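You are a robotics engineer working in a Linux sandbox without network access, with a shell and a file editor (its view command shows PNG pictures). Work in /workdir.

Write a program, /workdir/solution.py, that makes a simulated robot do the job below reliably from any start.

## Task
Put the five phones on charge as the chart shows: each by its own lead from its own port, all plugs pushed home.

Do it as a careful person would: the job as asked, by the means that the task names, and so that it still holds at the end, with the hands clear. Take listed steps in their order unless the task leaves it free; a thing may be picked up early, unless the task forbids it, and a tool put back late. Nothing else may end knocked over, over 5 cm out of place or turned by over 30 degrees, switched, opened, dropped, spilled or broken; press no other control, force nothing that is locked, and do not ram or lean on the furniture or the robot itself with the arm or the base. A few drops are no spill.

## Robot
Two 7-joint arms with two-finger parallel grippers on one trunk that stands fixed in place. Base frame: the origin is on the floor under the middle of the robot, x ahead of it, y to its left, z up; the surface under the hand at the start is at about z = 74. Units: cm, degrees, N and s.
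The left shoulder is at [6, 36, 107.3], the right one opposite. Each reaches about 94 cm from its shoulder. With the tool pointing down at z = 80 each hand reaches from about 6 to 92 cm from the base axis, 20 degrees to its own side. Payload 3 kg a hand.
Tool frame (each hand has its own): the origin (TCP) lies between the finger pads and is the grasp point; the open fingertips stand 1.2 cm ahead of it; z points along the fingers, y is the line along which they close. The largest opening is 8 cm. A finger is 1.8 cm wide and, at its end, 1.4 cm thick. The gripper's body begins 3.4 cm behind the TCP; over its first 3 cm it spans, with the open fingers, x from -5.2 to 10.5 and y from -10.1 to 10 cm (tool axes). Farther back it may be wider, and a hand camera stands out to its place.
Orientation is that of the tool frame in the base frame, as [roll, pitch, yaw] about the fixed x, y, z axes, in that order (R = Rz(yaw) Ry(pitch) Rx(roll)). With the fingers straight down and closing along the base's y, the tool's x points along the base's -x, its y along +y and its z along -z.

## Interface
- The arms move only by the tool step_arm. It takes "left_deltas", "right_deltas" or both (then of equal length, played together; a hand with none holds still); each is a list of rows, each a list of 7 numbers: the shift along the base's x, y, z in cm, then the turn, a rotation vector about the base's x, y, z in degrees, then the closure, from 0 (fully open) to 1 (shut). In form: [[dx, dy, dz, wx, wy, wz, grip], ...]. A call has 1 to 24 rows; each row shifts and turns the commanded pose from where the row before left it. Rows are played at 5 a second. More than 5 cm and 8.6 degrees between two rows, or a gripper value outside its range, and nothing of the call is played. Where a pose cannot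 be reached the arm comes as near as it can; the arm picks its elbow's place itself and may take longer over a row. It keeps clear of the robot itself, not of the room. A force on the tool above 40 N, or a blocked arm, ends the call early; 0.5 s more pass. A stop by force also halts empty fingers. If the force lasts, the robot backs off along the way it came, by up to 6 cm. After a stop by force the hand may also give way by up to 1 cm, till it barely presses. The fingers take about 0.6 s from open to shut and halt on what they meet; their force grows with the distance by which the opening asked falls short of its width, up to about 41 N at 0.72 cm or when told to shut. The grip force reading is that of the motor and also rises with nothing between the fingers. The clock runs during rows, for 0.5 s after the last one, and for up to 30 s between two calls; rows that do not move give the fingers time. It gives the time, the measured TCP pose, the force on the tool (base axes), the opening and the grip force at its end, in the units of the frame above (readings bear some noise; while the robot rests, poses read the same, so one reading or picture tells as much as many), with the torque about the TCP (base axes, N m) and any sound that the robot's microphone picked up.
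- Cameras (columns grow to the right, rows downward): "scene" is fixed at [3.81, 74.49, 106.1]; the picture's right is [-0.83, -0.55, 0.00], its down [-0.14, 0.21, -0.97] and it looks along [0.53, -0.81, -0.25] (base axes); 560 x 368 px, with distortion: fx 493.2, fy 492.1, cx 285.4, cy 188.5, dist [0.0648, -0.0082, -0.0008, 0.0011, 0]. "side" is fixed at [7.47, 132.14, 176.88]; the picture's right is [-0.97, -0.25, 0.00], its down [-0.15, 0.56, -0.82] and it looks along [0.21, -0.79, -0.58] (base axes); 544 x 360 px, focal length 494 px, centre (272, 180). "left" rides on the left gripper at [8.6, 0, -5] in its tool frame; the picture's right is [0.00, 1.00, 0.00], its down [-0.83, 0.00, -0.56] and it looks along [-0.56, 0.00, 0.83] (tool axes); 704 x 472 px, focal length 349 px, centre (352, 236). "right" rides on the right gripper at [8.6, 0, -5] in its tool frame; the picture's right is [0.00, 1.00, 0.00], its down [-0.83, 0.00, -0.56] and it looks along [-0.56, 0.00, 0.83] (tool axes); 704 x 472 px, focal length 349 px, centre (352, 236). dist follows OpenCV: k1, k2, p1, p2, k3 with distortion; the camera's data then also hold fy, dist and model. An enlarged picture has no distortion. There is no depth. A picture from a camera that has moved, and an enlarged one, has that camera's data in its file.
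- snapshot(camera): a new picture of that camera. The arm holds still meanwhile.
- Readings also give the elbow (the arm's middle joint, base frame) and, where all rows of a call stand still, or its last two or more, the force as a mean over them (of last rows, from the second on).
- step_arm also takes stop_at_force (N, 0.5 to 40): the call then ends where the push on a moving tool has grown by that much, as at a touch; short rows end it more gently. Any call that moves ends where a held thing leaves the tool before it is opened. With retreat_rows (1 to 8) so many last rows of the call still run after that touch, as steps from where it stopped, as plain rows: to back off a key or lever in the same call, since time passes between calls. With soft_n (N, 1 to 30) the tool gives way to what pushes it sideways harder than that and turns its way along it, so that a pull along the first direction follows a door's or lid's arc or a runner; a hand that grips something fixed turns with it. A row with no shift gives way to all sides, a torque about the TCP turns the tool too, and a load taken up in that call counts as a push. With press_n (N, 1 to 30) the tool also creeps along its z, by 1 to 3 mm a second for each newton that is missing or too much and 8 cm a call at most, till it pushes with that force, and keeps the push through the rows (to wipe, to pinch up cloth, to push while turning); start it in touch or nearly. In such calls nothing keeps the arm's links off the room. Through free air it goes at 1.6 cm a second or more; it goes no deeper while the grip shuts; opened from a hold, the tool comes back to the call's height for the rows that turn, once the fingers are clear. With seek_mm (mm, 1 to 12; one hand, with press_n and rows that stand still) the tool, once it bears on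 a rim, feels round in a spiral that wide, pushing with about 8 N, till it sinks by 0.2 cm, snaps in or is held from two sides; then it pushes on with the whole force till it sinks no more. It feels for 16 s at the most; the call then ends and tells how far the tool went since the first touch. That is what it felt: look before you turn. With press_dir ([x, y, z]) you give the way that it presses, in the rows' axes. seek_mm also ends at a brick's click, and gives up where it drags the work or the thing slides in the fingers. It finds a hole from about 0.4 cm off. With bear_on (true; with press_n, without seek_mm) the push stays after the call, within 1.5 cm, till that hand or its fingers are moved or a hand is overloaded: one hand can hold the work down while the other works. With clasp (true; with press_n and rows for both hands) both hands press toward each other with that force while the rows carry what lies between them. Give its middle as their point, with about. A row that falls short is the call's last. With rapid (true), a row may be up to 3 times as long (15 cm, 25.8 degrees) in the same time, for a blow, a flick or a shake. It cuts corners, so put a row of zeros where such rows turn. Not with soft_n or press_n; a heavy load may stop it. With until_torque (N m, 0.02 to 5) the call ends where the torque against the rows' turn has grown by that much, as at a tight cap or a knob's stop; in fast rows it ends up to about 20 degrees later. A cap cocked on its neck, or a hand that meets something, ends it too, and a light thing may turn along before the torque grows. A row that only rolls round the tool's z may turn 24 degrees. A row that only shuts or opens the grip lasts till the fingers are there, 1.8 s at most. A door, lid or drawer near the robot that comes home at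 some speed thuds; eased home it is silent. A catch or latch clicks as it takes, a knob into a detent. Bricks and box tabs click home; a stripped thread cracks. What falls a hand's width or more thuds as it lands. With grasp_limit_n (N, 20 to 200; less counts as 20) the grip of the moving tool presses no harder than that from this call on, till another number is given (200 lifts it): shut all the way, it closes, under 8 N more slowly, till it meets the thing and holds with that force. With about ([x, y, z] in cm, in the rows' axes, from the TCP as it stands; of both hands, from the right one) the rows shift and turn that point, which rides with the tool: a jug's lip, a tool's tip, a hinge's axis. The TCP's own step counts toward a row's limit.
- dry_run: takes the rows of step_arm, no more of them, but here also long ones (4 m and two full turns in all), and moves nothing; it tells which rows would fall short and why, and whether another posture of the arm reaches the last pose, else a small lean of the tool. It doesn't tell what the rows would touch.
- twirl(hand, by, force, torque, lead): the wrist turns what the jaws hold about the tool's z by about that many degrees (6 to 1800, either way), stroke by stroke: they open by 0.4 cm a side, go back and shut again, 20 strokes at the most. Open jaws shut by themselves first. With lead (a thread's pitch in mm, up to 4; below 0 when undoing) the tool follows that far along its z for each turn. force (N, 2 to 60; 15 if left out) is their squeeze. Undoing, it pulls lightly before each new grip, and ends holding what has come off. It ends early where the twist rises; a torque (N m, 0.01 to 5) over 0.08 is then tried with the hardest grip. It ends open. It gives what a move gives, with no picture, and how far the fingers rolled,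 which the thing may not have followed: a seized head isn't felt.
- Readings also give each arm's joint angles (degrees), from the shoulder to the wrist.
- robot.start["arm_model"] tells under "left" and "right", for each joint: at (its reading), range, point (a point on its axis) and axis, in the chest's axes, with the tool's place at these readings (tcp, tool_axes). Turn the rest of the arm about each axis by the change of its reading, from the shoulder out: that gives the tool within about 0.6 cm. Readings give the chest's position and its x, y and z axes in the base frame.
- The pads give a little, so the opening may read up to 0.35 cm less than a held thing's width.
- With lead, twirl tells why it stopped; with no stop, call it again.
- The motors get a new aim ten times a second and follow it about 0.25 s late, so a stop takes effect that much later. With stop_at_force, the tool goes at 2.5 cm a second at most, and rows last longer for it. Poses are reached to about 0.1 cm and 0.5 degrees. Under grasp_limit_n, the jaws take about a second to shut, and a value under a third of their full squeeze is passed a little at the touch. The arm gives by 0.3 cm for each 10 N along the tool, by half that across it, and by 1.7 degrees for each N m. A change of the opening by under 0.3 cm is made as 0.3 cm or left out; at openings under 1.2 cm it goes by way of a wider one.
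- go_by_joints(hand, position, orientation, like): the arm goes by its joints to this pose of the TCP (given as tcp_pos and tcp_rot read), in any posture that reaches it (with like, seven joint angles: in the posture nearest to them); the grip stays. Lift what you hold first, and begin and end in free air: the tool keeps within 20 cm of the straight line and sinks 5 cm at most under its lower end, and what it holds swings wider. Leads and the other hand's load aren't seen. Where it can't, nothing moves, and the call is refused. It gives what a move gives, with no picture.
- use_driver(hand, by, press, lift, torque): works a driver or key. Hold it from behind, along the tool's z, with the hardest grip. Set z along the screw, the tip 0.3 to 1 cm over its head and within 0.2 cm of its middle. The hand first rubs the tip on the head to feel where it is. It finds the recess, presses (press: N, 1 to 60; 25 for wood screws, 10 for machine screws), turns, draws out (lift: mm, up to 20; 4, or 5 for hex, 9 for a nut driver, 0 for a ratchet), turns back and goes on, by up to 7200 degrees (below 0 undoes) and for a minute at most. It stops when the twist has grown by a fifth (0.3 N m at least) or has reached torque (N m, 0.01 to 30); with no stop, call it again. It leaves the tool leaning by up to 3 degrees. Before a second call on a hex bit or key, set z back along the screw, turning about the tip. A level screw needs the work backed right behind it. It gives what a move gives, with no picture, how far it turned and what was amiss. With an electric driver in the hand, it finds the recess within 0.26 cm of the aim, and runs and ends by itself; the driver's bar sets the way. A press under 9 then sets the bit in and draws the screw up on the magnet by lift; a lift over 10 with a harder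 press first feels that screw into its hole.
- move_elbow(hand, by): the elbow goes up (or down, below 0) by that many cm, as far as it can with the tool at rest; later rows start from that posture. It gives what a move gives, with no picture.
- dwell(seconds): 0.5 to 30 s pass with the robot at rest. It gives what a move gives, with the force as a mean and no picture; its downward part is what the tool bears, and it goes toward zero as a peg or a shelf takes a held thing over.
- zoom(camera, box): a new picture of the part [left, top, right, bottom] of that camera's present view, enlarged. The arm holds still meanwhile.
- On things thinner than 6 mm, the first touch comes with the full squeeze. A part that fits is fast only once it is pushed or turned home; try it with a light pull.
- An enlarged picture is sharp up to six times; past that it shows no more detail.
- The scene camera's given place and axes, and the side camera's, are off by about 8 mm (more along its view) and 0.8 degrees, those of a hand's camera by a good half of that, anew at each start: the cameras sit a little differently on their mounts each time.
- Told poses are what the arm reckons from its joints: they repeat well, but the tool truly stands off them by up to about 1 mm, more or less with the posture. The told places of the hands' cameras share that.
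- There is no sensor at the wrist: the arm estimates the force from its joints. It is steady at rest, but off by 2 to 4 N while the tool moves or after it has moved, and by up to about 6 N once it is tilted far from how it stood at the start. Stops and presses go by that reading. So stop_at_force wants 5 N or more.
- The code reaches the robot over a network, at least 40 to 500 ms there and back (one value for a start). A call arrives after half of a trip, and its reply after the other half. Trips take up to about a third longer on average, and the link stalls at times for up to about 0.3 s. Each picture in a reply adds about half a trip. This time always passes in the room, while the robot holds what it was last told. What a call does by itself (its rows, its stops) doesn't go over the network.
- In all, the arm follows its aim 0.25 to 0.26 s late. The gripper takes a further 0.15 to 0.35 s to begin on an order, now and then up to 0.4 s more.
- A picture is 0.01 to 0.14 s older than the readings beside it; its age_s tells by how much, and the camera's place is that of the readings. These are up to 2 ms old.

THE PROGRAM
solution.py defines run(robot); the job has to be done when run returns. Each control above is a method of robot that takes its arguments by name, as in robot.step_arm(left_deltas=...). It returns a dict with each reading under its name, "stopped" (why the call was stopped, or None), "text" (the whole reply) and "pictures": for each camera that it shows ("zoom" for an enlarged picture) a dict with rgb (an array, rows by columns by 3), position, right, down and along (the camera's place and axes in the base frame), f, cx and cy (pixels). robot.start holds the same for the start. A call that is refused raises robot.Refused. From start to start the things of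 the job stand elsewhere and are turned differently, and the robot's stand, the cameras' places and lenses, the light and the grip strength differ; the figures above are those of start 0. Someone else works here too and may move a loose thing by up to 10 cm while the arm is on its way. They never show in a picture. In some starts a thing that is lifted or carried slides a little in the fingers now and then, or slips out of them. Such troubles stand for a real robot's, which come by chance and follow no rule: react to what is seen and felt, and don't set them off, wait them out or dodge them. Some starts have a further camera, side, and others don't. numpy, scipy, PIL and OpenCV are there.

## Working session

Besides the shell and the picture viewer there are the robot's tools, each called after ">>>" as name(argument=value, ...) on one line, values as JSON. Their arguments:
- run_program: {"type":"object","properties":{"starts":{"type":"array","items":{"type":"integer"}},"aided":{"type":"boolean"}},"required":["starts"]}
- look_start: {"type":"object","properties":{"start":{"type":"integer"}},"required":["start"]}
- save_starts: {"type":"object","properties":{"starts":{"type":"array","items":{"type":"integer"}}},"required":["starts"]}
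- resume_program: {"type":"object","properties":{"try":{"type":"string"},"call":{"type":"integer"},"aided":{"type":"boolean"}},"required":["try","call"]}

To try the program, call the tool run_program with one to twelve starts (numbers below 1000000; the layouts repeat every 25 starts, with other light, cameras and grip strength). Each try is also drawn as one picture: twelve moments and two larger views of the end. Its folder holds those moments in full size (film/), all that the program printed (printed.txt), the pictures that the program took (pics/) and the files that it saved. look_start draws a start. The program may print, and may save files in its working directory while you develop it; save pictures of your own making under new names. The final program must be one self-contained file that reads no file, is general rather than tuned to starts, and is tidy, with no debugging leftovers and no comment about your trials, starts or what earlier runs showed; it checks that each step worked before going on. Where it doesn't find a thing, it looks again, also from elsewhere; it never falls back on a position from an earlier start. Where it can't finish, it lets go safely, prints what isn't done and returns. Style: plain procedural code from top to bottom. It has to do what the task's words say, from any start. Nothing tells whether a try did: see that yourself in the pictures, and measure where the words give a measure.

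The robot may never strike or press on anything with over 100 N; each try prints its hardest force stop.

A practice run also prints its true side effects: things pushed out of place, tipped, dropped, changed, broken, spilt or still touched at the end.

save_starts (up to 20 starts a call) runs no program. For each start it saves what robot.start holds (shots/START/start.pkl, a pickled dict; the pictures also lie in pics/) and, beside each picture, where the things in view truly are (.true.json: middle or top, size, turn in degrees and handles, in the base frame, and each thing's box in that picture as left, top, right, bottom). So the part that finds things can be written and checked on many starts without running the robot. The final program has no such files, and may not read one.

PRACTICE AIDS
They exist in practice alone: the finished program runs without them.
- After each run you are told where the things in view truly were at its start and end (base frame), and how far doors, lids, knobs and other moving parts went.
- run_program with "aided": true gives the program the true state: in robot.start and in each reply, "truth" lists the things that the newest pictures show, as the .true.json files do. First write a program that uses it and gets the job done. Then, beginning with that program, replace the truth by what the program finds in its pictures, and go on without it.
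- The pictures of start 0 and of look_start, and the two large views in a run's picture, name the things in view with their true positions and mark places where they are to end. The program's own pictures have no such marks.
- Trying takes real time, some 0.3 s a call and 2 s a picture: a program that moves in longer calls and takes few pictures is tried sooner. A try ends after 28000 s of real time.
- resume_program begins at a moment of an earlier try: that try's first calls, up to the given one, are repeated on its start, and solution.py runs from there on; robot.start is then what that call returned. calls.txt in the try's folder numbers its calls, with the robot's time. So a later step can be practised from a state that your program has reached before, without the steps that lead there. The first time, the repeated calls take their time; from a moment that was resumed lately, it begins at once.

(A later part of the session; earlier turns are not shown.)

```bash
cd /workdir && cat src/f_handle.py
```

```text
# ---------------------------------------------------------------- planning a hold

def hand_outline(opening):
    """Points on the fingers and on the underside of the gripper's body and camera, in the tool frame."""
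    fingers = [(x, sign * y, TIP - back) for back, thick in FINGER for x in (-0.95, 0, 0.95) for sign in (-1, 1)
               for y in opening / 2 + np.linspace(0, thick, 3)]
    body = [(x, y, -3.4) for x in np.linspace(-5.2, 3.5, 7) for y in np.linspace(-10.1, 10.1, 13)]
    camera = [(x, y, -3.7) for x in (5, 7, 9, 10.5) for y in (-3, 0, 3)]
    return np.array(fingers + body + camera)


def clearance(job, pose, opening):
    """Least distance of the hand from the fixtures and the seated plugs as it comes to pose along its fingers."""
    boxes = np.array(list(fixture_boxes(job)) + [seated_box(job, end, 3.0) for end in job.seated])
    turn = hand_turn(*pose[3:])
    points = np.concatenate([turn.apply(hand_outline(opening) - [0, 0, back]) for back in range(6)]) + pose[:3]
    boxes = boxes[(boxes[:, 0] < points.max(0) + 1).all(1) & (boxes[:, 1] > points.min(0) - 1).all(1)]
    outside = np.maximum(np.maximum(boxes[:, None, 0] - points, points - boxes[:, None, 1]), 0)
    return np.linalg.norm(outside, axis=2).min(initial=1.0)


def within_reach(job, hand, pose):
    """Whether a hand can work at pose with its fingers down, and leave room for the other hand."""
    offset = pose[:2] - [SHOULDER[0], SHOULDER[1] * SIDE[hand]]
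    return (np.linalg.norm(offset) < REACH and abs(pose[3] - bearing(offset)) < 155
            and -16 < SIDE[hand] * pose[1] - min(SIDE[hand] * job.middle, 0) + 2
            and abs(pose[1] - job.middle) < 50)


def foreign(view, lead, points):
    """Share of the given points that other leads cover."""
    return np.mean(np.max([read_map(view, share, points) for name, share in view.shares.items() if name != lead],
                          axis=0) > 0.55)


def touches_plugs(plugs, pose, opening):
    """Whether fingers that come down at pose and shut would meet one of the plugs."""
    for plug in plugs:
        offset = laid_out(plug.place, plug.yaw, np.linspace(-1.8, 2.0, 9), [-plug.width / 2, plug.width / 2]) - pose[:3]
        along, across = np.abs(offset @ heading(pose[3])), np.abs(offset @ heading(pose[3] + 90))
        if ((along < 1.05) & (across < opening / 2 + 1.55)).any():
            return True
    return False


def plug_hold(job, view, plug, hand):
    """Hand pose and opening with which to take a plug by its sides, or None if something is in the way."""
    if foreign(view, plug.lead, laid_out(plug.place, plug.yaw, np.linspace(-1.1, 1.1, 23), [-0.15, 0, 0.15])) > 0.08:
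        return None
    others = [other for other in view.plugs if np.linalg.norm(other.place - plug.place) > 0.8]
    for yaw in (plug.yaw, wrap(plug.yaw + 180)):
        for spare, roll in ((1.0, 0), (0.6, 0), (0.6, 5), (0.6, -5)):
            pose, opening = pose_at(plug.place - GRIP_BACK * heading(plug.yaw), yaw, 0, roll), plug.width + spare
            pose[2] = TABLE + TIP + 0.1 + (opening / 2 + FINGER[0][1]) * np.sin(np.radians(abs(roll)))
            if (within_reach(job, hand, pose) and clearance(job, pose, opening) > 0.2
                    and not touches_plugs(others, pose, opening)):
                return SimpleNamespace(pose=pose, opening=opening, forward=yaw == plug.yaw)
    return None


def cable_spots(view, lead):
    """Points along the bare, fairly straight stretches of a lead, each with the cable's heading there."""
    own = view.points[view.shares[lead] > 0.5]
    spots, free = [], np.ones(len(own), bool)
    for plug in view.plugs:
        free &= np.linalg.norm(own - plug.place, axis=1) > 3.0
    while free.any():
        distance = np.linalg.norm(own - own[free.argmax()], axis=1)
        free &= distance > 0.7
        near = own[distance < 1.3]
        if len(near) * view.step ** 2 > 0.4:
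            spread, axes = np.linalg.eigh(np.cov(near[:, :2].T))
            if spread[0] < 0.2 ** 2 and spread[1] > 0.55 ** 2:
                spots.append((near.mean(0), bearing(axes[:, 1])))
    return spots


def cable_hold(job, view, lead, near):
    """The best way to get at a lead's cable close to the point near: pinched, or hooked from behind."""
    options = []
    for place, yaw in cable_spots(view, lead):
        cost = np.linalg.norm(place - near) + job.chance.uniform(0, 2)
        crowd = foreign(view, lead, laid_out(place, yaw, np.linspace(-1, 1, 9), np.linspace(-2.3, 2.3, 31)))
        for turn in (yaw, wrap(yaw + 180)):
            options.append((cost + 100 * crowd + abs(turn) / 60, "pinch", raised(pose_at(place, turn), TABLE + TIP)))
        if place[0] > job.front - 4.5 and abs(heading(yaw)[1]) > 0.7:
            for beyond in (0.9, 0.6, 0.35):
                heel = np.array([place[0] + beyond, place[1], TABLE])
                pose = pose_at(heel - hand_turn(0, HOOK_PITCH).apply([0.9, 0, TIP]), 0, HOOK_PITCH)
                options.append((cost + 12 - 6 * beyond, "hook", pose))
    for _, way, pose in sorted(options, key=lambda option: option[0]):
        opening = 1.7 if way == "pinch" else 0.0
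        hands = [hand for hand in hands_for(pose) if within_reach(job, hand, pose)]
        if hands and clearance(job, pose, opening) > 0.15 and not touches_plugs(view.plugs, pose, opening):
            return SimpleNamespace(hand=hands[0], way=way, pose=pose, opening=opening)
    return None


def hands_for(*poses):
    """The hands, the one on whose side the poses lie first."""
    return HANDS if sum(pose[1] for pose in poses) > 0 else HANDS[::-1]


def clear_place(job, view, lead, near, hands):
    """A free patch of table close to the point near, which the hands reach and the lead allows."""
    taken = np.max([share for name, share in view.shares.items() if name != lead], axis=0) > 0.55
    room = distance_transform_edt(~taken)[::5, ::5] * view.step
    points = view.points[::5, ::5]
    score = np.minimum(room, 4.0) - 0.08 * np.linalg.norm(points[..., :2] - near[:2], axis=2)
    score += job.chance.uniform(0, 0.4, score.shape)
    allowed = ((points[..., 0] < job.front - 7) & (points[..., 0] > job.edge + 6)
               & (np.abs(points[..., 1] - job.middle) < 40))
    allowed &= (points[..., 0] < job.front - 12) | (np.abs(points[..., 1] - job.ports[:, 1].mean()) > 21)
    for end in job.seated:
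        if end[0] == lead:
            allowed &= np.linalg.norm(points - job.sockets[end], axis=2) < 38
    places = points[allowed][np.argsort(-score[allowed])]
    return next((place for place in places if all(within_reach(job, hand, pose_at(place)) for hand in hands)),
                places[0])


# ---------------------------------------------------------------- handling

def approach(job, hand, pose, opening, *later):
    """Parks the other hand and brings this one from above to pose; True if it got there."""
    other = HANDS[hand == "left"]
    farthest = SIDE[other] * max(SIDE[other] * goal[1] for goal in (pose, *later))
    parked, above = park_pose(job, other, farthest), raised(pose, pose[2] + 7)
    job.closure[hand] = 1.0 - opening / FULL_OPENING
    if abs(parked[1] - hand_pose(job, other)[1]) > 12:
        move(job, other, parked)
    move_both(job, {other: [parked], hand: [above]})
    return move(job, hand, pose)


def lower(job, hand, pose):
    """Brings the fingers down along their length to pose, or to what they touch before; gives the height left."""
    inward = np.r_[hand_turn(*pose[3:]).apply([0, 0, 1]), 0, 0, 0]
    if not move(job, hand, pose - 5.5 * inward):
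        return np.inf
    if clearance(job, pose, FULL_OPENING * (1 - job.closure[hand])) > 0.8:
        move(job, hand, pose - 2.0 * inward, pace=2.0)
    move(job, hand, pose - 0.9 * inward, pace=0.5, stop_at_force=9)
    move(job, hand, pose, pace=0.2, stop_at_force=6)
    return hand_pose(job, hand)[2] - pose[2]


def withdraw(job, hand):
    """Takes the hand up along its fingers, clear of everything on the table."""
    pose = hand_pose(job, hand)
    inward = np.r_[hand_turn(*pose[3:]).apply([0, 0, 1]), 0, 0, 0]
    clear = pose - max(TABLE + 8 - pose[2], 0) * inward
    move(job, hand, clear, pose_at([clear[0], clear[1], TABLE + 16], clear[3]), pace=3.0)


def let_go(job, hand):
    set_opening(job, hand, max(job.reading[hand + "_gripper_width"] + 0.6, 1.4))
    withdraw(job, hand)


def held_kind(width, slack):
    """Which kind of plug the fingers hold squarely by its sides at this opening, if any."""
    return next((kind for kind, size in PLUGS.items() if abs(width - size["held"]) < slack), None)


def grip_plug(job, hand, hold):
    """Shuts the fingers on a plug, higher up if a cable or the table spoils the hold; gives their opening."""
    width = set_opening(job, hand, 0.0)
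    for _ in range(2):
        if held_kind(width, 0.035) or width < 1.0:
            break
        set_opening(job, hand, hold.opening)
        move(job, hand, raised(hold.pose, TABLE + TIP + CABLE + 0.04))
        width = set_opening(job, hand, 0.0)
    return width


def carry(job, hand, goal):
    """Carries what the hand holds over the other leads to above goal; True if it still holds it."""
    width, start = job.reading[hand + "_gripper_width"], raised(hand_pose(job, hand), CARRY_Z)
    goal = raised(goal, CARRY_Z)
    way = [start] + [np.r_[min(pose[0], job.front - 6), pose[1:4], 0, 0] for pose in (start, goal)] + [goal]
    return move(job, hand, *way, pace=2.5) and abs(job.reading[hand + "_gripper_width"] - width) < 0.2


def lay_down(job, hand, place, yaw):
    """Puts the held plug on the table."""
    goal = pose_at([place[0], place[1], TABLE + TIP + 0.1], yaw)
    if carry(job, hand, goal) and move(job, hand, raised(goal, goal[2] + 2.5), pace=2.0):
        move(job, hand, goal, pace=0.3, stop_at_force=7)
    let_go(job, hand)


def drag_cable(job, view, lead, near):
    """Draws a lead, by its cable, toward free table, so that the plug at near can be taken."""
    hold = cable_hold(job, view, lead, near)
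    if hold is None:
        return
    hand, start = hold.hand, hold.pose
    if approach(job, hand, raised(start, TABLE + 9), hold.opening) and lower(job, hand, start - [0, 0, 0.15, 0, 0, 0]) < 0.8:
        start = raised(start, hand_pose(job, hand)[2] + 0.06)
        if hold.way == "hook":
            move(job, hand, start, start - [start[0] - job.front + 7, 0, 0, 0, 0, 0], pace=0.5, stop_at_force=15)
        elif move(job, hand, start) and 0.05 < set_opening(job, hand, 0.0) < 0.55:
            away = (start[:3] - near) * [1, 1, 0] / np.linalg.norm(start[:2] - near[:2])
            drawn = raised(start + np.r_[min(4 * away[0], 0), 4 * away[1], 0, 0, 0, 0], start[2] + 1.0)
            goal = raised(start + np.r_[clear_place(job, view, lead, near + 4 * away, [hand]) - near, 0, 0, 0], drawn[2])
            for pose in (drawn, goal):
                pose[0] = np.clip(pose[0], job.edge + 3, job.front - 6)
            way = [pose for pose in (drawn, goal) if clearance(job, pose, hold.opening) > 0.2]
            move(job, hand, raised(start, drawn[2]), *way, pace=0.5, stop_at_force=12)
    if hold.way == "pinch":
        set_opening(job, hand, hold.opening)
    withdraw(job, hand)


def flatten(job, hand, view, lead, hold):
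    """Lets go of a plug that lies askew and strokes it sideways under the shut fingertips, which tips it flat."""
    over = raised(hold.pose * [1, 1, 1, 1, 0, 0], TABLE + 4.4)
    sides = [sign * heading(over[3] + 90) for sign in (-1, 1)]
    sides = [side for side in sides if clearance(job, raised(over + np.r_[1.7 * side, 0, 0, 0], TABLE + 1.8), 0) > 0.3]
    if not sides:
        return False
    side = min(sides, key=lambda side: job.chance.uniform(0, 0.15) + foreign(
        view, lead, laid_out(over[:3] + 1.8 * side, over[3], np.linspace(-2, 2, 21), np.linspace(-1.3, 1.3, 14))))
    set_opening(job, hand, hold.opening)
    move(job, hand, raised(hand_pose(job, hand), over[2]), over - np.r_[0.5 * side, 0, 0, 0])
    set_opening(job, hand, 0.0)
    shift(job, hand, -2.6 * UP, 0.15, stop_at_force=5)
    shift(job, hand, 2.2 * side, 0.12, press_n=6)
    withdraw(job, hand)
    return True


def measure_hold(job, hand, kind):
    """Pose in the fingers of a plug gripped on the table, and the camera's error in it; None if it lies askew."""
    pic = picture(job, hand, held=True)
    held, pose = fit_held_plug(pic, pic, kind), pic["pose"]
    drop = TABLE + PLUGS[kind]["height"] / 2 - pose[2] - held[2]
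    if abs(held[4]) < 2.1 and abs(drop) < 0.3:
        job.drops[hand].append(drop)
        error = drop * SIGHT_LINE
    else:
        error = np.median(job.drops[hand] or [0.0]) * SIGHT_LINE
    level = abs(held[4]) < 10 and abs(held[5] + pose[5]) < 12 and abs(held[1]) < 0.17 and abs(drop) < 0.6
    return (held + error, error) if level else None


def pick_up(job, hand, hold):
    """Grips a plug; gives its kind if it is held by its sides, and what measure_hold makes of a forward hold."""
    for last in (False, True):
        kind = held_kind(grip_plug(job, hand, hold), 0.08)
        measured = measure_hold(job, hand, kind) if kind and hold.forward else None
        if last or measured is None or 0.0 < measured[0][0] < 0.7:
            break
        better = hold.pose + np.r_[(measured[0][0] - 0.3) * heading(hold.pose[3]), 0, 0, 0]
        if clearance(job, better, hold.opening) < 0.15:
            break
        set_opening(job, hand, hold.opening)
        hold.pose = better
        move(job, hand, raised(better, hand_pose(job, hand)[2]), pace=0.5)
    return kind, measured


def push(job, hand, depth, force):
    """Pushes the held plug straight ahead until it meets that force; True if it snapped home."""
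    shift(job, hand, [depth, 0, 0], 0.1, stop_at_force=force)
    return "snap" in str(job.reading.get("heard"))


def aim(job, hand, end, ready, known, error):
    """Looks at the held plug and its socket; gives the hand's pose with the plug's nose at the hole, or None."""
    move(job, hand, ready + [-0.6, 0, 0.5, 0, 0, 0], pace=1.5)
    first = picture(job, hand, held=True)
    move(job, hand, ready, pace=1.5)
    pic = picture(job, hand, held=True)
    held = fit_held_plug(first, pic, end[1]) + error
    slid = held - known
    if abs(slid[:3] @ [0.55, 0, 0.83]) < 0.05 and np.linalg.norm(slid[:3]) < 0.25 and abs(slid[4]) < 1.6:
        held[[0, 2, 4]] = known[[0, 2, 4]]
    if not (-0.25 < held[0] < 1.0 and -1.45 < held[2] < 0 and abs(held[4]) < 13 and abs(held[5]) < 12):
        return None
    point, clarity = sight_socket(pic, job.sockets[end], end[1], 0.35)
    hole = np.array(job.sockets[end])
    if clarity > 1.8:
        hole[1] = point[1]
    middle = hole - (BODY / 2 + PLUGS[end[1]]["nose"]) * heading(0)
    return pose_at(middle - turned(0, -held[4]).apply(held[:3]), 0, -held[4]) + hand_pose(job, hand) - pic["pose"]


def plug_in(job, hand, end, held, error):
    """Takes the held plug to its socket and pushes it home; True if it snapped in."""
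    nose = PLUGS[end[1]]["nose"]
    ready = pose_at(job.sockets[end] - [held[0] + BODY / 2 + nose + 1.3, 0, held[2]])
    if not carry(job, hand, ready - [0.8, 0, 0, 0, 0, 0]):
        return False
    for aside, rise in PROBES:
        touch = aim(job, hand, end, ready, held, error)
        if touch is None or not held_kind(job.reading[hand + "_gripper_width"], 0.1):
            return False
        move(job, hand, touch + [-0.45, aside, rise, 0, 0, 0], pace=1.0)
        if push(job, hand, 2.3, 20) or (hand_pose(job, hand)[0] - touch[0] > 0.17 and push(job, hand, 1.5, 30)):
            job.seated.add(end)
            return True
        shift(job, hand, [touch[0] - 0.6 - hand_pose(job, hand)[0], 0, 0], 0.5)
    return False


def take_turn(job, view, end, plug, hand):
    """Looks closely at a plug, picks it up, and plugs it in or lays it where it is easier to take."""
    lead, hold = end[0], plug_hold(job, view, plug, hand)
    look = raised(hold.pose + np.r_[4.0 * heading(hold.pose[3]), 0, 0, 0], TABLE + 8.6) * [1, 1, 1, 1, 0, 0]
    goals = [pose_at(job.sockets[end])] if within_reach(job, hand, pose_at(job.sockets[end])) else []
    if not approach(job, hand, look, hold.opening, *goals):
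        return withdraw(job, hand)
    close = top_view(job, [picture(job, hand)], plug.place - 7, plug.place + 7, 0.05)
    close.plugs = find_plugs(close)
    plug = next((seen for seen in close.plugs if seen.lead == lead and np.linalg.norm(seen.place - plug.place) < 2), None)
    if plug is None:
        return withdraw(job, hand)
    hold = plug_hold(job, close, plug, hand)
    if hold is not None:
        job.closure[hand] = 1.0 - hold.opening / FULL_OPENING
    if hold is None or lower(job, hand, hold.pose) > 0.45:
        job.hemmed_in.add(end)
        return withdraw(job, hand)
    kind, measured = pick_up(job, hand, hold)
    if job.reading[hand + "_gripper_width"] < 0.55:
        return let_go(job, hand)
    if kind is None or (hold.forward and measured is None):
        if job.tries[end] % 3 == 0:
            job.hemmed_in.add(end)
        if flatten(job, hand, close, lead, hold):
            return None
    end = (lead, kind or end[1])
    socket = pose_at(job.sockets[end])
    if measured and end not in job.seated and within_reach(job, hand, socket) and plug_in(job, hand, end, *measured):
        return let_go(job, hand)
    if job.reading[hand + "_gripper_width"] < 0.55:
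        return let_go(job, hand)
    taker = next((one for one in (hand, *HANDS) if within_reach(job, one, socket)), hand)
    place = clear_place(job, view, lead, hand_pose(job, hand), [hand, taker])
    outward = np.clip(bearing(place - [job.edge, job.middle, 0]), -80, 80)
    return lay_down(job, hand, place, outward if hold.forward else np.sign(hold.pose[3] or 1) * 100)
```

```bash
cd /workdir && cat src/e_survey.py src/g_run.py
```

```text
# ---------------------------------------------------------------- getting to know the bench

def overview_poses(job):
    """Poses from which the two hand cameras see the table in front of the phones between them."""
    return {hand: camera_over([job.front - 15, job.middle + 22 * SIDE[hand], TABLE + 36], -25.0) for hand in HANDS}


def park_pose(job, hand, other_y):
    """Where a hand waits while the other one works as far over as other_y."""
    aside = max(30.0, SIDE[hand] * job.middle + 24, SIDE[hand] * other_y + 28)
    return pose_at([50.0, SIDE[hand] * min(aside, SIDE[hand] * job.middle + 42), TABLE + 32])


def look_from(job, poses):
    for hand in poses:
        job.closure[hand] = 0.0
    move_both(job, {hand: [pose] for hand, pose in poses.items()})
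    return [picture(job, hand) for hand in poses]


def note_phones(job, found):
    job.phones.update(found)
    places = np.array(list(job.phones.values()))
    job.front = float(np.median(places[:, 0]))
    job.middle = float(places[:, 1].min() + places[:, 1].max()) / 2


def first_look(job):
    """Finds the phones roughly, from wherever the bench stands; True if all were seen."""
    for x, y, pitch in ((50, 0, 0), (50, 0, -14), (54, 8, 0), (54, -8, 0), (50, 8, -14), (50, -8, -14)):
        poses = {hand: pose_at([x, y + 21 * SIDE[hand] - 2, TABLE + 31], 0, pitch) for hand in HANDS}
        pics = look_from(job, poses)
        for hand, pic in zip(HANDS, pics):
            job.table[hand] = pic["table"] = table_colour(pic, 44, 50)
        found = find_phones(pics)
        if found:
            note_phones(job, found)
        if len(job.phones) == len(PHONE_TONES):
            return True
    return False


def calibrate_cameras(job):
    for shift in (0, -3, 2):
        missing = [hand for hand in HANDS if not job.mount[hand].any()]
        if not missing:
            return
        move_both(job, {hand: [camera_over([job.front - 20 + shift, job.middle + (22 + shift) * SIDE[hand],
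                                            TABLE + 28])] for hand in missing})
        for hand in missing:
            error = mount_error(*pad_pictures(job, hand))
            if error is not None:
                job.mount[hand] = error


def sight(pic, place, kind, search):
    """A socket's place made exact from a picture of its face; None if its hole isn't clear."""
    for _ in range(2):
        point, clarity = sight_socket(pic, place, kind, search)
        place = at_height(pic, point, SOCKET_Z)
    return place if clarity > 1.4 else None


def survey_phones(job):
    """Finds the phones' sockets from above and then from the front; True if all were seen."""
    pics = look_from(job, overview_poses(job))
    for hand, pic in zip(HANDS, pics):
        job.table[hand] = pic["table"] = table_colour(pic, job.front - 24, job.front - 6)
    job.edge = max(table_edge(pic, job.front) for pic in pics)
    note_phones(job, find_phones(pics))
    wanted = set(job.phones)
    for back, aside in ((5, 0), (7, 3), (7, -3)):
        groups = {hand: [name for name in wanted if (job.phones[name][1] - job.middle) * SIDE[hand] > 0]
                  for hand in HANDS}
        poses = {hand: pose_at([job.front - back, np.mean([job.phones[name][1] for name in names]) + aside,
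                                TABLE + 11], 0, 20) for hand, names in groups.items() if names}
        for hand, pic in zip(poses, look_from(job, poses)):
            for name in groups[hand]:
                place = sight(pic, job.phones[name], "oval", 0.7)
                if place is not None:
                    note_phones(job, {name: place})
                    wanted.remove(name)
        if not wanted:
            break
    return not wanted


def survey_charger(job):
    """Finds the ports in the widest gap between the phones, and reads the chart behind them."""
    ys = np.sort([place[1] for place in job.phones.values()])
    gap = np.argmax(np.diff(ys))
    middle = (ys[gap] + ys[gap + 1]) / 2
    hand, other = HANDS if middle > 0 else HANDS[::-1]
    move(job, other, raised(hand_pose(job, other), TABLE + 20), park_pose(job, other, middle))
    for back, aside in ((5, 0), (7, 2), (4, -2)):
        pic, = look_from(job, {hand: pose_at([job.front - back, middle + aside, TABLE + 12], 0, 20)})
        rough = find_ports(pic, job.front, middle)
        if rough is not None:
            exact = [sight(pic, place, "flat", 0.4) for place in rough]
            misses = [place - guess for place, guess in zip(exact, rough) if place is not None]
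            job.ports = rough + (np.median(misses, axis=0) if len(misses) > 2 else 0)
            break
    for back, z, pitch in ((10, 32, 33), (6, 34, 30), (14, 33, 36), (8, 29, 38)):
        pic, = look_from(job, {hand: camera_over([job.front - back, middle, TABLE + z], pitch)})
        job.chart = read_chart(pic)
        if job.chart:
            break
    return job.ports is not None and job.chart is not None


def survey(job):
    """Finds every socket, and which end of which lead belongs in it; gives what wasn't found, if anything."""
    if not first_look(job):
        return "the five phones"
    calibrate_cameras(job)
    survey_phones(job)
    if not survey_charger(job):
        return "the charger's ports or the chart"
    for port, (lead, phone) in zip(job.ports, job.chart):
        job.sockets[lead, "flat"], job.sockets[lead, "oval"] = port, job.phones[phone]
    return None


def overview(job):
    """Map of the whole table in front of the phones, with the loose plugs on it."""
    pics = look_from(job, overview_poses(job))
    job.seated = {end for end in job.seated if any(shows_seated(job, pic, end) for pic in pics)}
    view = top_view(job, pics, [job.edge, job.middle - 54], [job.front + 3, job.middle + 54], 0.1)
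    view.plugs = find_plugs(view)
    return view


def shows_seated(job, pic, end):
    """Whether the picture shows the lead's colour where its plug's body lies in the socket."""
    body = laid_out(job.sockets[end] + [-1.4, 0, 0.3], 0, np.linspace(-0.6, 0.6, 7), np.linspace(-0.3, 0.3, 5))
    table = laid_out(job.sockets[end] * [1, 1, 0] + [-3, 0, TABLE], 0, np.linspace(-3, 0, 15), np.linspace(-5, 5, 40))
    body, table = (sample(pic["rgb"], project(pic, points)).reshape(-1, 3) for points in (body, table))
    if np.isnan(table).any() or np.isnan(body).any():
        return False
    return np.mean(lead_shares(tones(body, np.median(table, axis=0)))[end[0]] > 0.4) > 0.4


# ---------------------------------------------------------------- the job

def loose_plugs(job, view):
    """The plug on the table that each end which isn't seated yet most likely is."""
    matched = {}
    for lead in LEAD_TONES:
        kinds = [kind for kind in PLUGS if (lead, kind) not in job.seated]
        plugs = [plug for plug in view.plugs if plug.lead == lead][:len(kinds)]
        if plugs:
            misfit = [[(plug.width - PLUGS[kind]["width"]) ** 2 * (plug.width > 1.05) for kind in kinds] for plug in plugs]
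            for i, j in zip(*linear_sum_assignment(misfit)):
                matched[lead, kinds[j]] = plugs[i]
    return matched


def rank(job, end):
    """Order of work: the table's left half is cleared first, so that no seated lead lies over a loose plug."""
    phone = job.sockets[end[0], "oval"][1] - job.ports[:, 1].mean()
    if end[1] == "oval":
        return (1 if phone > 0 else 3) + abs(phone) / 200
    return (2 if phone > 0 else 0) - np.sign(phone) * (job.sockets[end][1] - job.ports[:, 1].mean()) / 100


def stray_point(job, view, lead):
    """The point of a lead that lies farthest out of the open table, where a hidden plug will be."""
    points = view.points[cv2.blur(view.shares[lead].astype(np.float32), (3, 3)) > 0.55]
    for end in job.seated:
        if end[0] == lead:
            points = points[np.linalg.norm(points - job.sockets[end], axis=1) > 9]
    if not len(points):
        return None
    return points[np.argmax(np.max([points[:, 0] - job.front, job.edge - points[:, 0],
                                    np.abs(points[:, 1] - job.middle) - 54], axis=0))]


def next_step(job, view):
    """Works on the end whose turn it is: plugs it in, or brings it to where it can be taken."""
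    plugs = loose_plugs(job, view)
    waiting = [end for end in job.sockets if end not in job.seated and job.tries[end] < TRIES]
    end = min(waiting, key=lambda end: rank(job, end) + 0.4 * max(job.tries[end] - 2, 0))
    job.tries[end] += 1
    plug, hands = plugs.get(end), []
    if plug is not None and end not in job.hemmed_in:
        socket = pose_at(job.sockets[end])
        holds = {hand: plug_hold(job, view, plug, hand) for hand in hands_for(plug.place, socket)}
        hands = sorted((hand for hand in holds if holds[hand]),
                       key=lambda hand: (not holds[hand].forward, not within_reach(job, hand, socket)))
    job.hemmed_in.discard(end)
    if hands:
        take_turn(job, view, end, plug, hands[0])
        return
    near = plug.place if plug is not None else stray_point(job, view, end[0])
    if near is not None:
        drag_cable(job, view, end[0], near)


def new_job(robot):
    job = SimpleNamespace(robot=robot, reading=robot.start, chance=np.random.default_rng(0), lens={}, table={},
                          closure={}, mount={}, phones={}, ports=None, chart=None, sockets={}, seated=set(),
                          tries=Counter(), hemmed_in=set(), drops={hand: [] for hand in HANDS})
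    for hand in HANDS:
        pic = robot.start["pictures"][hand]
        job.lens[hand] = dict(f=pic["f"], cx=pic["cx"], cy=pic["cy"])
        job.closure[hand], job.mount[hand], job.table[hand] = 0.0, np.zeros(4), None
    return job


def work(job):
    while True:
        view = overview(job)
        if all(end in job.seated or job.tries[end] >= TRIES for end in job.sockets):
            return
        next_step(job, view)


def run(robot):
    job = new_job(robot)
    missing = survey(job)
    if missing:
        print(f"Not done: no phone is on charge, because I could not find {missing}.")
        return
    work(job)
    for lead, kind in job.sockets:
        if (lead, kind) not in job.seated:
            print(f"Not done: the {kind} plug of the {lead} lead is not in its socket.")
```

```bash
cd /workdir && cat dev.py build.py sumry.py lay.py && python3 sumry.py 'runs/018_*'
```

```text
# ================= development hooks
import pickle, time, functools
np.set_printoptions(precision=2,suppress=True,linewidth=200)
DEV=SimpleNamespace(n=0,job=None,calls=0,log=open('log.txt','w'),save=True)
def say(*a):
    print(f"[{DEV.calls} {DEV.job.reading['t']:.0f}]",*a,file=DEV.log,flush=True)
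def keep(fname, obj):
    if DEV.save: pickle.dump(obj, open(fname+'.pkl','wb'))
class Spy:
    def __init__(s, robot): s.r=robot; s.truth={}; s.last={}; s.Refused=robot.Refused; s.start=robot.start; s.e=0
    def __getattr__(s, n):
        f=getattr(s.r,n)
        def g(**k):
            r=f(**k); DEV.calls+=1
            if n in('snapshot','zoom'):
                s.last={t['name']:t for t in r.get('truth') or []}; s.truth.update(s.last)
            if r.get('heard') and r['heard']!='snap': say('      HEARD',r['heard'])
            if r.get('stopped') and 'as was asked' not in r['stopped']: say('      STOPPED',r['stopped'][:130])
            if n=='step_arm':
                if 'short' in r['text']: say('      SHORT',[l for l in r['text'].split('\n') if 'short' in l][0][:200])
                for h in HANDS:
                    e=r[h+'_elbow']
                    if e[2]<108 or (e[1]<-50 and abs(e[1]-s.e)>2): say('      ELBOW',h,e,r[h+'_tcp_pos']); s.e=e[1]
            return r
        return g
def state(job): return {k:v for k,v in vars(job).items() if k not in('robot','reading')}
def rel(p):
    p=np.array(p,float); p[:3]-=[DEV.job.front,DEV.job.middle,TABLE]; return p
def hook(name, before=None, after=None):
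    f=globals()[name]
    def g(*a,**k):
        if before: before(*a,**k)
        r=f(*a,**k)
        if after: after(r,*a,**k)
        return r
    globals()[name]=g
def _pic(r,job,hand,held=False):
    keep(f'p{DEV.calls:03d}_{hand}',dict(r,truth=job.robot.last,hand=hand_pose(job,hand)))
hook('picture',after=_pic)
def _over(r,job):
    keep(f's{DEV.calls:03d}',state(job))
    say('overview seated',len(job.seated),' '.join(f"{p.lead[0]}({rel(p.place)[0]:.0f},{rel(p.place)[1]:.0f},{p.yaw:.0f},{p.width:.1f})" for p in r.plugs))
hook('overview',after=_over)
def _surv(r,job):
    say('survey',r,job.mount,job.chart); say('  front',getattr(job,'front',0),getattr(job,'middle',0),getattr(job,'edge',0))
    if not r: say('  ',{k:(round(v[0],2),round(v[1],2)) for k,v in job.phones.items()}.__repr__().replace('np.float64',''),job.ports[[0,4],:2].ravel())
hook('survey',after=_surv)
hook('take_turn',before=lambda job,view,end,plug,hand: say('TURN',end,hand,'try',job.tries[end]))
hook('drag_cable',before=lambda job,view,lead,near: say('DRAG',lead,rel(near)))
hook('cable_hold',after=lambda r,*a: say('   hold',r and (r.hand,r.way,rel(r.pose))))
hook('lower',after=lambda r,job,hand,pose: say('   lower',rel(pose),'left %.2f'%r))
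hook('set_opening',after=lambda r,job,hand,o: o==0 and say('   width',r))
hook('lay_down',before=lambda job,hand,place,yaw: say('   LAY',rel(place),round(yaw)))
hook('flatten',after=lambda r,*a: say('   FLATTEN',r))
def _true(pose):
    return [(turned(*pose[3:]).inv().apply(np.array(t['centre'])-pose[:3])+[0.1*('oval' in n),0,0],t['tilt']-90) for n,t in DEV.job.robot.last.items() if 'plug' in n and np.linalg.norm(np.array(t['centre'])-pose[:3])<2]
hook('fit_held_plug',after=lambda r,a,b,kind: say('   fit',r[[0,1,2,4,5]],str(_true(b['pose'])).replace('array','')))
hook('measure_hold',after=lambda r,job,hand,kind: say('   held',r and (r[0][[0,1,2,4]],round(float(r[1][2]),2)),job.reading[hand+'_gripper_force']))
def _ss(r,pic,place,kind,search):
    if search==0.35: say('   socket',(r[0]-place)[1:],'%.1f'%r[1])
hook('sight_socket',after=_ss)
def _aim(r,job,hand,end,ready,known,scale):
    DEV.touch=r
    if r is None: say('   AIM none')
    else: say('   aim',(r-ready)[[0,1,2,4]]-[1.3,0,0,0])
hook('aim',after=_aim)
hook('push',after=lambda r,job,hand,depth,force: say('   push',force,r,(hand_pose(job,hand)-DEV.touch)[:3],job.reading[hand+'_gripper_width']))
_new_job=new_job
def new_job(robot):
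    DEV.job=_new_job(Spy(robot)); return DEV.job
_run=run
def run(robot):
    t0=time.time()
    if RESUME is None: _run(robot)
    else:
        job=DEV.job=SimpleNamespace(robot=Spy(robot),reading=robot.start,**pickle.loads(RESUME[1])); DEV.calls=RESUME[0]
        job.seated=set(job.seated); job.drops=getattr(job,'drops',{h:[] for h in HANDS})
        job.reading=robot.dwell(seconds=0.5); DEV.calls+=1
        work(job)
    job=DEV.job
    print('seated',len(job.seated),'turns',sum(job.tries.values()),'t',job.reading['t'],'real',round(time.time()-t0))
import sys,glob,ast,builtins
src=''.join(open(f).read() for f in sorted(glob.glob('/workdir/src/*.py')))
mode=sys.argv[1] if len(sys.argv)>1 else 'dev'
if mode!='final':
    src+=open('/workdir/dev.py').read()
    if mode=='resume':
        D,n=sys.argv[2],int(sys.argv[3]); src+=f"RESUME=({n},{open(f'{D}/s{n:03d}.pkl','rb').read()!r})\n"
    else: src+='RESUME=None\n'
    if sys.argv[-1].startswith('exp'): src+=open(sys.argv[-1]).read()
open('/workdir/solution.py','w').write(src)
import symtable
g={}; exec(compile(src.replace("open('log.txt','w')","None"),'s','exec'),g)
def walk(t):
    for s in t.get_symbols():
        if s.is_global() and s.is_referenced() and s.get_name() not in g and not hasattr(builtins,s.get_name()): print('undefined',s.get_name(),'in',t.get_name())
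    for c in t.get_children(): walk(c)
walk(symtable.symtable(src,'s','exec')); print(len(src.split('\n')),'lines')
import sys,glob,re
for D in sorted(sum((glob.glob(a) for a in sys.argv[1:]),[])):
    L=open(D+'/log.txt').read().split('\n'); out=[]; g=''
    for l in L:
        m=re.match(r'\[(\d+) (\d+)\]\s+(.*)',l)
        if not m: continue
        c,t,x=m.groups()
        if x.startswith('TURN'): w=re.findall(r"\w+",x); out.append(f" {w[1][0]}{w[2][0].upper()}{w[3][0]}@{c}:")
        elif x.startswith('DRAG'): out.append(f" DRAG{x[5]}@{c}:")
        elif x.startswith('hold'): out.append('none' if 'None' in x else 'hook' if 'hook' in x else 'pinch')
        elif x.startswith('push'): out.append(('+' if 'True' in x else '-') if ' 20 ' in x else ('#' if 'True' in x else '='))
        elif x.startswith('LAY'): out.append('L')
        elif x.startswith('FLATTEN'): out.append('F' if 'True' in x else 'f')
        elif x.startswith('AIM none'): out.append('A')
        elif x.startswith('held'): out.append('n' if 'None' in x else 'h'); g=x.split()[-1]
        elif x.startswith('STOPPED'): out.append('!')
        elif x.startswith('SHORT'): out.append('s')
        elif x.startswith('HEARD'): out.append('<'+x[6:]+'>')
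        elif x.startswith('ELBOW'): out.append('e')
    ov=[l for l in L if 'overview' in l]
    print(D[5:],'seated',ov[-1].split()[4] if ov else '-','t',t,'grip',g,''.join(out))
import json,glob,numpy as np
off=dict(teal=0,red=8.4,yellow=-34.8,purple=-43.2,grey=-51.6)
for s in range(25):
    T={}
    for f in glob.glob(f'shots/{s}/pics/*.true.json'):
        j=json.load(open(f)); j=j if isinstance(j,list) else j.get('things',j.get('truth'))
        for t in j: T[t['name']]=t
    ph=[n for n in T if 'phone' in n][0]; c=T[ph]['centre']; fx=c[0]-7.3; y0=c[1]-off[ph.split()[0]]-14.9
    o=f'{s:2d} f{fx:5.1f} y{y0:5.1f} '
    for col in ('blue','pink','white','orange','green'):
        for k in ('flat','oval'):
            t=T.get(f'{col} {k} plug')
            o+=(col[0] if k=='flat' else ' ')+(f"({t['centre'][0]-fx:5.1f},{t['centre'][1]-y0:3.0f})" if t else '(    ?    )')
        o+=' '
    print(o)
018_start1200 seated 10 t 457 grip 40.1  gFr@22:h-# oFl@45:h+ DRAGp@66:hook DRAGp@77:hook! DRAGp@88:hook DRAGp@98:hook pFl@108:h+ bOl@128:h+ wOl@148:hh+ bFr@173:h+ wFr@194:h+ DRAGp@216:hook DRAGp@227:pinch pOr@241:h+ gOr@263:h+ oOr@285:h+
018_start1301 seated 10 t 490 grip 32.4  gFl@22:h+ oFl@43:h+ pFl@64:hAL pFl@85:h+ DRAGb@106:hook DRAGb@116:hook DRAGb@126:hook wOl@136:h+ bOl@157:h+ DRAGb@177:pinch<pop>s bOl@192:h+ bFl@213:h+ wFl@234:h+ pOr@255:hAL pOr@276:h+ gOr@297:h+ oOr@318:h+
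018_start1412 seated 10 t 557 grip 29.5  gFl@22:h+ DRAGo@43:hook DRAGo@53:pinch! DRAGo@68:pinch pFl@81:h+ DRAGo@101:pinch DRAGo@114:pinch DRAGb@129:pinch bOl@142:h+ wOl@162:h+ oFr@183: DRAGo@191:pinch DRAGb@207:hook bFr@219:h+ oFr@240:h+ wFr@262:h+ pOr@284:h+ gOr@306:h+ oOr@328:h+
018_start1515 seated 6 t 1468 grip 32.4  gFr@22:h+ oFl@44:h+ pFl@64:h+ DRAGb@85:hook bOl@96:h+ DRAGw@119:pinch<pop> bOl@132:h+ wOl@152:h+ DRAGb@173:hook bFr@184:F DRAGb@207:pinch! DRAGw@223:pinch DRAGw@239:pinch wFl@255:nFs DRAGw@274:pinch DRAGb@289:pinch wOl@301:h-# DRAGb@324:pinch DRAGw@336:pinch DRAGb@348:pinch bFr@362: DRAGw@374:pinch DRAGb@386:pinch<pop><pop, pop> DRAGw@401:pinch<pop> oFr@416:h+ DRAGb@438:pinch wOl@454:h+ DRAGw@474:pinch DRAGb@489:pinch pOr@505:h+ bFr@527:hh<pop>AL DRAGp@554:pinch DRAGp@567:pinch gOr@581:sesese gOr@588:sesese gOr@595:sesese oOr@602:h+ wFr@624: DRAGb@636:pinch DRAGp@650:pinch!<pop><pop> pFl@665:h+ DRAGo@686:pinch oOr@700:h+ bFr@722: gOr@734:sesese DRAGw@741:pinch DRAGp@755:pinch DRAGb@769:pinch! gOr@783:sesese wFr@790:hnF DRAGp@813:pinch! bFl@825:h-# gOr@847:sesese wFr@854:!F DRAGp@875:pinch gOr@889:sesese pOr@896:n!F gOr@914:sesese pOr@921: gOr@934:sesese
018_start1616 seated 10 t 544 grip 34.9  gFl@22:h+ DRAGo@43:hook DRAGo@54:hook oFl@65:L pFl@80:h+ oFl@100:h+ bOl@121:h+ wOl@142:h-=+ bFr@171: DRAGb@183:pinch bFr@197: wFr@209:hh+ DRAGb@235:pinch bFr@246:h+ DRAGp@268:pinch pOr@282:h+ gOr@303:h+ oOr@325:h+
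018_start1721 seated 10 t 496 grip 45.8  gFr@22:h-# oFl@45:h-# DRAGp@67:hook pFl@77:h+ bOl@97:h+ wOl@118:hh+ bFr@143:h-# wFr@166:h+ DRAGp@188:hook DRAGp@199:pinch! pOr@214:h+ gOr@235:h+ oOr@257:h+
018_start1802 seated 8 t 1088 grip 39.9  gFl@22:sesese gFl@28:sesee gFl@34:sesese oFl@40:h+ pFl@61:! DRAGp@71:pinch pFl@85:h+ gFl@105:sesee gFl@111:sesee bOl@117:h+ gFl@138:sesese wOl@144:h+ gFl@165:sesese DRAGb@171:pinchs bFr@185:L bFr@201:h+! gFl@223:sesee DRAGw@229:pinch DRAGw@243:pinch wFr@257:h+ gFl@278:sesese pOr@284:h+ gOr@304:!se!s!! DRAGo@310:pinchss DRAGo@325:pinch DRAGo@337:pinch DRAGo@352:pinch DRAGo@364:pinch<pop> DRAGo@378:pinch oFr@391:h-# DRAGw@413:pinch DRAGw@425:pinch<pop> DRAGp@439:pinch DRAGp@451:pinch DRAGg@463:pinch gOr@477:h+ oOr@501:h+ wFr@522:nF DRAGp@540:pinch DRAGw@552:pinch DRAGp@563:pinch wFr@576:h+ DRAGp@597:pinch DRAGp@609:pinch DRAGp@621:pinch DRAGp@635:pinch
018_start1923 seated 8 t 675 grip 29.9  gFl@22:sesee gFl@29:sesee gFl@36:sesee DRAGo@43:pinch! DRAGo@58:pinch oFl@73:h+ DRAGp@95:hook DRAGp@106:pinch pFl@120:h+ gFl@141:sesee gFl@148:sesee bOl@155:h+ gFl@176:sesee DRAGw@183:pinchseseee wOl@191:sesese wOl@198:sesese gFl@205:sesee wOl@212:sesese DRAGb@219:pinch bFl@233:h+ gFl@255:sesee DRAGw@262:pinchseseee wFl@270:h+ gFl@292:sesee DRAGw@299:pinchseseese DRAGw@307:pinchseseese pOr@315:h+ gOr@335:!! gOr@341:!! gOr@347:!! DRAGw@353:pinch!!sse oOr@361:h+ gOr@382:h+ DRAGw@403:pinchseseese
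018_start2024 seated 8 t 534 grip 24.9  gFl@22:h+ DRAGo@46:hook! oFl@56: DRAGo@66:pinch pFl@78:h+ oFl@98:h-#! bOl@119:h+ wOl@140:sesese wOl@146:sesese wOl@152:sesese wOl@158:sesese bFr@164:h-# wOl@186:!sese wFr@192:!! wFr@198:!! wFr@204:!! wOl@210:!sese wFr@216:!! wOl@222:!sese wFr@228:!! pOr@234:h+ gOr@254:!! gOr@260:!! gOr@266:!! wOl@272:!sese oOr@278:!h+ wFr@299:h+ gOr@320:!! wOl@326:!sese gOr@332:!! gOr@338:!! gOr@344:!! gOr@350:!! gOr@356:!!
018_start2114 seated 10 t 442 grip 37.8  gFl@22:h+ oFl@43:h+ pFl@64:h+ bOl@85:h+ wOl@105:h+ DRAGw@127:pinch DRAGw@141:pinch DRAGw@155:pinch bFr@169:h+ wOl@191:hhAL wOl@217:h+ DRAGp@237:pinch pOr@250:h+ gOr@270:h+ oOr@291:h+
```

```bash
cd /workdir && cat src/d_leads.py src/d_plug_in_hand.py
```

```text
# ---------------------------------------------------------------- leads on the table

def fixture_boxes(job):
    """The phones, their racks and the charger, as (lowest corner, highest corner)."""
    boxes = []
    for x, y, _ in job.phones.values():
        boxes.append(([x, y - 3.5, SOCKET_Z - 0.7], [x + 15, y + 3.5, PHONE_TOP]))
        boxes.append(([x + 1.4, y - 4.6, TABLE], [x + 15, y + 4.6, PHONE_TOP]))
    low, high = job.ports.min(0), job.ports.max(0)
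    boxes.append(([low[0], low[1] - 2.6, TABLE], [high[0] + 12, high[1] + 2.6, CHARGER_TOP]))
    boxes.append(([low[0] + 1, low[1] - 6, TABLE], [high[0] + 12, high[1] + 6, TABLE + 0.6]))
    return np.array(boxes)


def seated_box(job, end, tail):
    """The room that a plug takes up in its socket, with so many cm behind its body."""
    size = PLUGS[end[1]]
    half = np.array([0.0, size["width"], size["height"]]) / 2
    return np.array([job.sockets[end] - half - [BODY + tail, 0, 0], job.sockets[end] + half])


def hidden_by(pic, boxes):
    """Mask of the pixels that show the hand's own fingers or one of the boxes."""
    hidden = np.zeros(pic["rgb"].shape[:2], np.uint8)
    hidden[max(int(pic["cy"] + 0.27 * pic["f"]), 0):] = 1
    for low, high in boxes:
        corners = np.array(np.meshgrid(*zip(low - 0.25, high + 0.25))).reshape(3, -1).T
        corners = np.clip(project(pic, corners), -1e4, 1e4).astype(np.int32)
        cv2.fillConvexPoly(hidden, cv2.convexHull(corners), 1)
    return hidden


def lead_shares(tone):
    shares = {lead: hue_share(tone, wanted) for lead, wanted in LEAD_TONES.items() if lead != "white"}
    tint = np.hypot(tone[..., 1] - LEAD_TONES["white"][1], tone[..., 2] - LEAD_TONES["white"][2])
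    shares["white"] = np.nan_to_num(ramp(tone[..., 0], 0.04, 0.24) * ramp(tint, 0.24, 0.16))
    return shares


def table_edge(pic, front):
    """x of the table's near edge, from a picture taken above it."""
    xs = front + np.arange(-36.0, -15.0, 0.1)
    strip = sample(pic["rgb"], project(pic, grid_points(xs, pic["position"][1] + np.arange(-16.0, 16.0, 0.2), TABLE)))
    tone = median_filter(np.median(np.nan_to_num(tones(strip, pic["table"])), axis=1), (31, 1)) * [0.4, 1, 1]
    jump = np.linalg.norm(tone[6:] - tone[:-6], axis=1)
    steps = np.nonzero(jump > max(0.1, 0.4 * jump.max()))[0]
    return float(xs[steps.max()] + 0.1 if len(steps) else xs[0])


def top_view(job, pics, low, high, step):
    """Map of a part of the table: for each lead, how much of its colour each cell shows."""
    xs, ys = np.arange(low[0], high[0], step), np.arange(low[1], high[1], step)
    points = grid_points(xs, ys, TABLE + 0.6)
    boxes = list(fixture_boxes(job)) + [seated_box(job, end, 0.3) for end in job.seated]
    tone = np.full(points.shape, np.nan, np.float32)
    nearest = np.full(points.shape[:2], np.inf)
    for pic in pics:
        pixels = project(pic, points)
        seen = (sample(hidden_by(pic, boxes), pixels) < 0.01) & (points[..., 0] > job.edge + 0.3)
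        if seen.sum() < 100:
            continue
        rgb = sample(cv2.GaussianBlur(pic["rgb"].astype(np.float32), (0, 0), pic["f"] / 700), pixels)
        closest = distance_transform_edt(~seen, return_distances=False, return_indices=True)
        coarse = cv2.resize(rgb[tuple(closest)], None, fx=step / 0.3, fy=step / 0.3, interpolation=cv2.INTER_AREA)
        table = cv2.medianBlur(np.pad(coarse, ((11, 11), (11, 11), (0, 0)), "reflect").astype(np.uint8), 23)
        table = cv2.resize(cv2.blur(table.astype(np.float32), (3, 3))[11:-11, 11:-11], seen.shape[::-1])
        aside = np.where(seen, np.abs(points[..., 1] - pic["position"][1]), np.inf)
        tone[aside < nearest] = tones(rgb, table + 0.5)[aside < nearest]
        nearest = np.minimum(nearest, aside)
    return SimpleNamespace(points=points, step=step, shares=lead_shares(tone), seen=np.isfinite(nearest))


def read_map(view, layer, points):
    cells = (np.asarray(points)[..., :2] - view.points[0, 0, :2]) / view.step
    return np.nan_to_num(sample(layer, cells[..., ::-1]))


def laid_out(place, yaw, along, across):
    """Grid of points about place, with rows along the heading yaw and columns across it."""
    return place + np.asarray(along)[:, None, None] * heading(yaw) + np.asarray(across)[:, None] * heading(yaw + 90)


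def plug_template(width, step):
    """Weights for a plug seen from above: its body and tail count for it, a cable past its nose against."""
    fine = step / 4
    along, across = np.meshgrid(np.arange(-3.2, 3.2, fine) + fine / 2, np.arange(-1.0, 1.0, fine) + fine / 2,
                                indexing="ij")
    half = np.select([along > 2.2, along > BODY / 2, along > -BODY / 2, along > -2.1], [0.22, 0, width / 2, 0.28], 0.15)
    weights = ((np.abs(across) < half) * np.where(along > 2.2, -1, 1)).astype(np.float32)
    return cv2.resize(weights, None, fx=0.25, fy=0.25, interpolation=cv2.INTER_AREA) * step ** 2


def fit_plug(view, lead, near):
    """The plug outline that best matches the lead's colour about a point."""
    own = view.shares[lead]
    covered = np.max([share for name, share in view.shares.items() if name != lead], axis=0)
    value = np.where(view.seen, 2 * own - 1 + 0.8 * (1 - own) * ramp(covered, 0.4, 0.8), 0.0)
    along, across = np.arange(-4.4, 4.4, view.step), np.arange(-1.8, 1.8, view.step)
    best = SimpleNamespace(score=-np.inf, yaw=0.0)
    for turns, widths in ((np.arange(0, 360, 10), (0.85, 1.3, 1.6)), (np.arange(-8, 9), np.arange(0.8, 1.81, 0.1))):
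        templates = [plug_template(width, view.step) for width in widths]
        for yaw in best.yaw + turns:
            points = laid_out(near, yaw, along, across)
            patch = read_map(view, value, points)
            for width, template in zip(widths, templates):
                _, score, _, (j, i) = cv2.minMaxLoc(cv2.matchTemplate(patch, template, cv2.TM_CCORR))
                if score > best.score:
                    place = (points[i, j] + points[i + template.shape[0] - 1, j + template.shape[1] - 1]) / 2
                    best = SimpleNamespace(lead=lead, score=score, place=place, yaw=wrap(yaw), width=width)
    return best


def find_plugs(view):
    """The loose plugs in a map, the clearest first."""
    plugs = []
    for lead, share in view.shares.items():
        thick = cv2.GaussianBlur(share.astype(np.float32), (0, 0), 0.45 / view.step)
        own = []
        for _ in range(5):
            peak = view.points[np.unravel_index(thick.argmax(), thick.shape)]
            if thick.max() < 0.48:
                break
            plug = fit_plug(view, lead, peak)
            thick[np.linalg.norm(view.points - peak, axis=2) < 2.0] = 0
            if plug.score > PLUG_SCORE and all(np.linalg.norm(plug.place - other.place) > 2.0 for other in own):
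                own.append(plug)
        plugs += own
    return sorted(plugs, key=lambda plug: -plug.score)


# ---------------------------------------------------------------- a plug in the fingers

def ring(x, width, height, corner, count):
    """Points evenly round a rounded rectangle across a plug's axis, and the outline's direction at each."""
    angle = np.radians(np.arange(0.5, 361.0))
    outline = np.stack([np.sign(wave) * (side / 2 - corner) + corner * wave
                        for wave, side in ((np.cos(angle), width), (np.sin(angle), height))])
    length = np.r_[0, np.cumsum(np.linalg.norm(np.diff(outline), axis=0))]
    marks = np.linspace(0, length[-1], count, endpoint=False)
    points, further = (np.stack([np.full(count, x)] + [np.interp(marks + on, length, part) for part in outline], 1)
                       for on in (0, 0.01))
    return points, (further - points) / 0.01


def plug_edges(kind, roll):
    """The edges of a plug that show from behind and above, as (weight, points, directions) about its middle."""
    width, height, rear = PLUGS[kind]["width"], PLUGS[kind]["height"], -BODY / 2
    parts = ((1.5, ring(rear + BEVEL, width, height, CORNER, 48), (-0.3, 2)),
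             (1.0, ring(rear + BEVEL, width, height, CORNER, 48), (-2, -0.3)),
             (1.0, ring(rear, width - 2 * BEVEL, height - 2 * BEVEL, CORNER - BEVEL, 48), (-2, 0.1)),
             (1.5, ring(-rear - BEVEL, width, height, CORNER, 48), (-2, -0.5)),
             (0.7, ring(rear - SLEEVE, 2 * SLEEVE_RADIUS, 2 * SLEEVE_RADIUS, SLEEVE_RADIUS, 20), (-2, 0.1)))
    edges = []
    for weight, outline, (least, most) in parts:
        points, directions = (turned(roll=roll).apply(part) for part in outline)
        shown = (least < directions[:, 1]) & (directions[:, 1] < most)
        shown &= (directions[:, 1] < 0.1) | (np.abs(points[:, 1]) > 0.4)
        edges.append((weight, points[shown], directions[shown]))
    return edges


def edge_strength(pic, tensor, points, directions, middles):
    """How strong the picture's edges are along the given ones, for each of the plug's supposed middles."""
    along = project(pic, middles.mean(0) + points + 0.01 * directions) - project(pic, middles.mean(0) + points)
    u, v = (along / np.linalg.norm(along, axis=1)[:, None]).T
    seen = np.nan_to_num(sample(tensor, project(pic, middles[:, None] + points)))
    return np.maximum(seen[..., 0] * v * v - 2 * seen[..., 1] * u * v + seen[..., 2] * u * u, 0) ** 0.25


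def fit_held_plug(first, pic, kind):
    """Pose of a held plug relative to the hand, from the edges that two of its pictures have in common."""
    back, place = turned(*pic["pose"][3:]).inv(), pic["pose"][:3]
    pic = dict(pic, position=back.apply(pic["position"] - place), **{axis: back.apply(pic[axis]) for axis in AXES})
    (down, right), (down_too, right_too) = (
        np.gradient(cv2.GaussianBlur(np.log(one["rgb"] + np.float32(12)), (0, 0), 1.0), axis=(0, 1))
        for one in (first, pic))
    sharp = np.stack([right * right_too, (right * down_too + down * right_too) / 2, down * down_too], -1).sum(2)
    across = np.maximum((cv2.blur(down, (41, 1)) * cv2.blur(down_too, (41, 1))).sum(2), 0) ** 0.25
    best = np.array([GRIP_BACK, 0, -0.9, 0, 0, 0])
    ray = (best[:3] - pic["position"]) / np.linalg.norm(best[:3] - pic["position"])
    axes = np.array([ray, np.cross(ray, heading(90)), heading(90)])
    stages = ((2.0, (0.3, 0.04, 0.07), (4, 22, 1), np.arange(-22, 23, 2), np.arange(-45, 46, 15)),
              (0.8, (0.1, 0.02, 0.03), (4, 5, 3), np.arange(-3, 4), (-5, 0, 5)),
              (0.3, (0.04, 0.01, 0.01), (4, 3, 3), np.arange(-1, 1.1, 0.5), (0,)))
    for blur, steps, counts, pitches, rolls in stages:
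        tensor, most = cv2.GaussianBlur(sharp, (0, 0), blur), -np.inf
        shifts = np.meshgrid(*(step * np.arange(-count, count + 1) for step, count in zip(steps, counts)))
        middles, pitches = best[:3] + np.reshape(shifts, (3, -1)).T @ axes, best[4] + pitches
        for roll in best[5] + np.array(rolls):
            edges = plug_edges(kind, roll)
            back_line = np.outer(np.arange(-0.8, 0.95, 0.05), heading(0)) + UP * PLUGS[kind]["height"] / 2
            for pitch in pitches:
                turn = turned(0, pitch)
                score = sum(weight * edge_strength(pic, tensor, turn.apply(points), turn.apply(ways), middles).mean(1)
                            for weight, points, ways in edges)
                score -= np.nan_to_num(sample(across, project(pic, middles[:, None] + turn.apply(back_line)))).max(1)
                if score.max() > most:
                    most, best = score.max(), pose_at(middles[score.argmax()], 0, pitch, roll)
    return best
```

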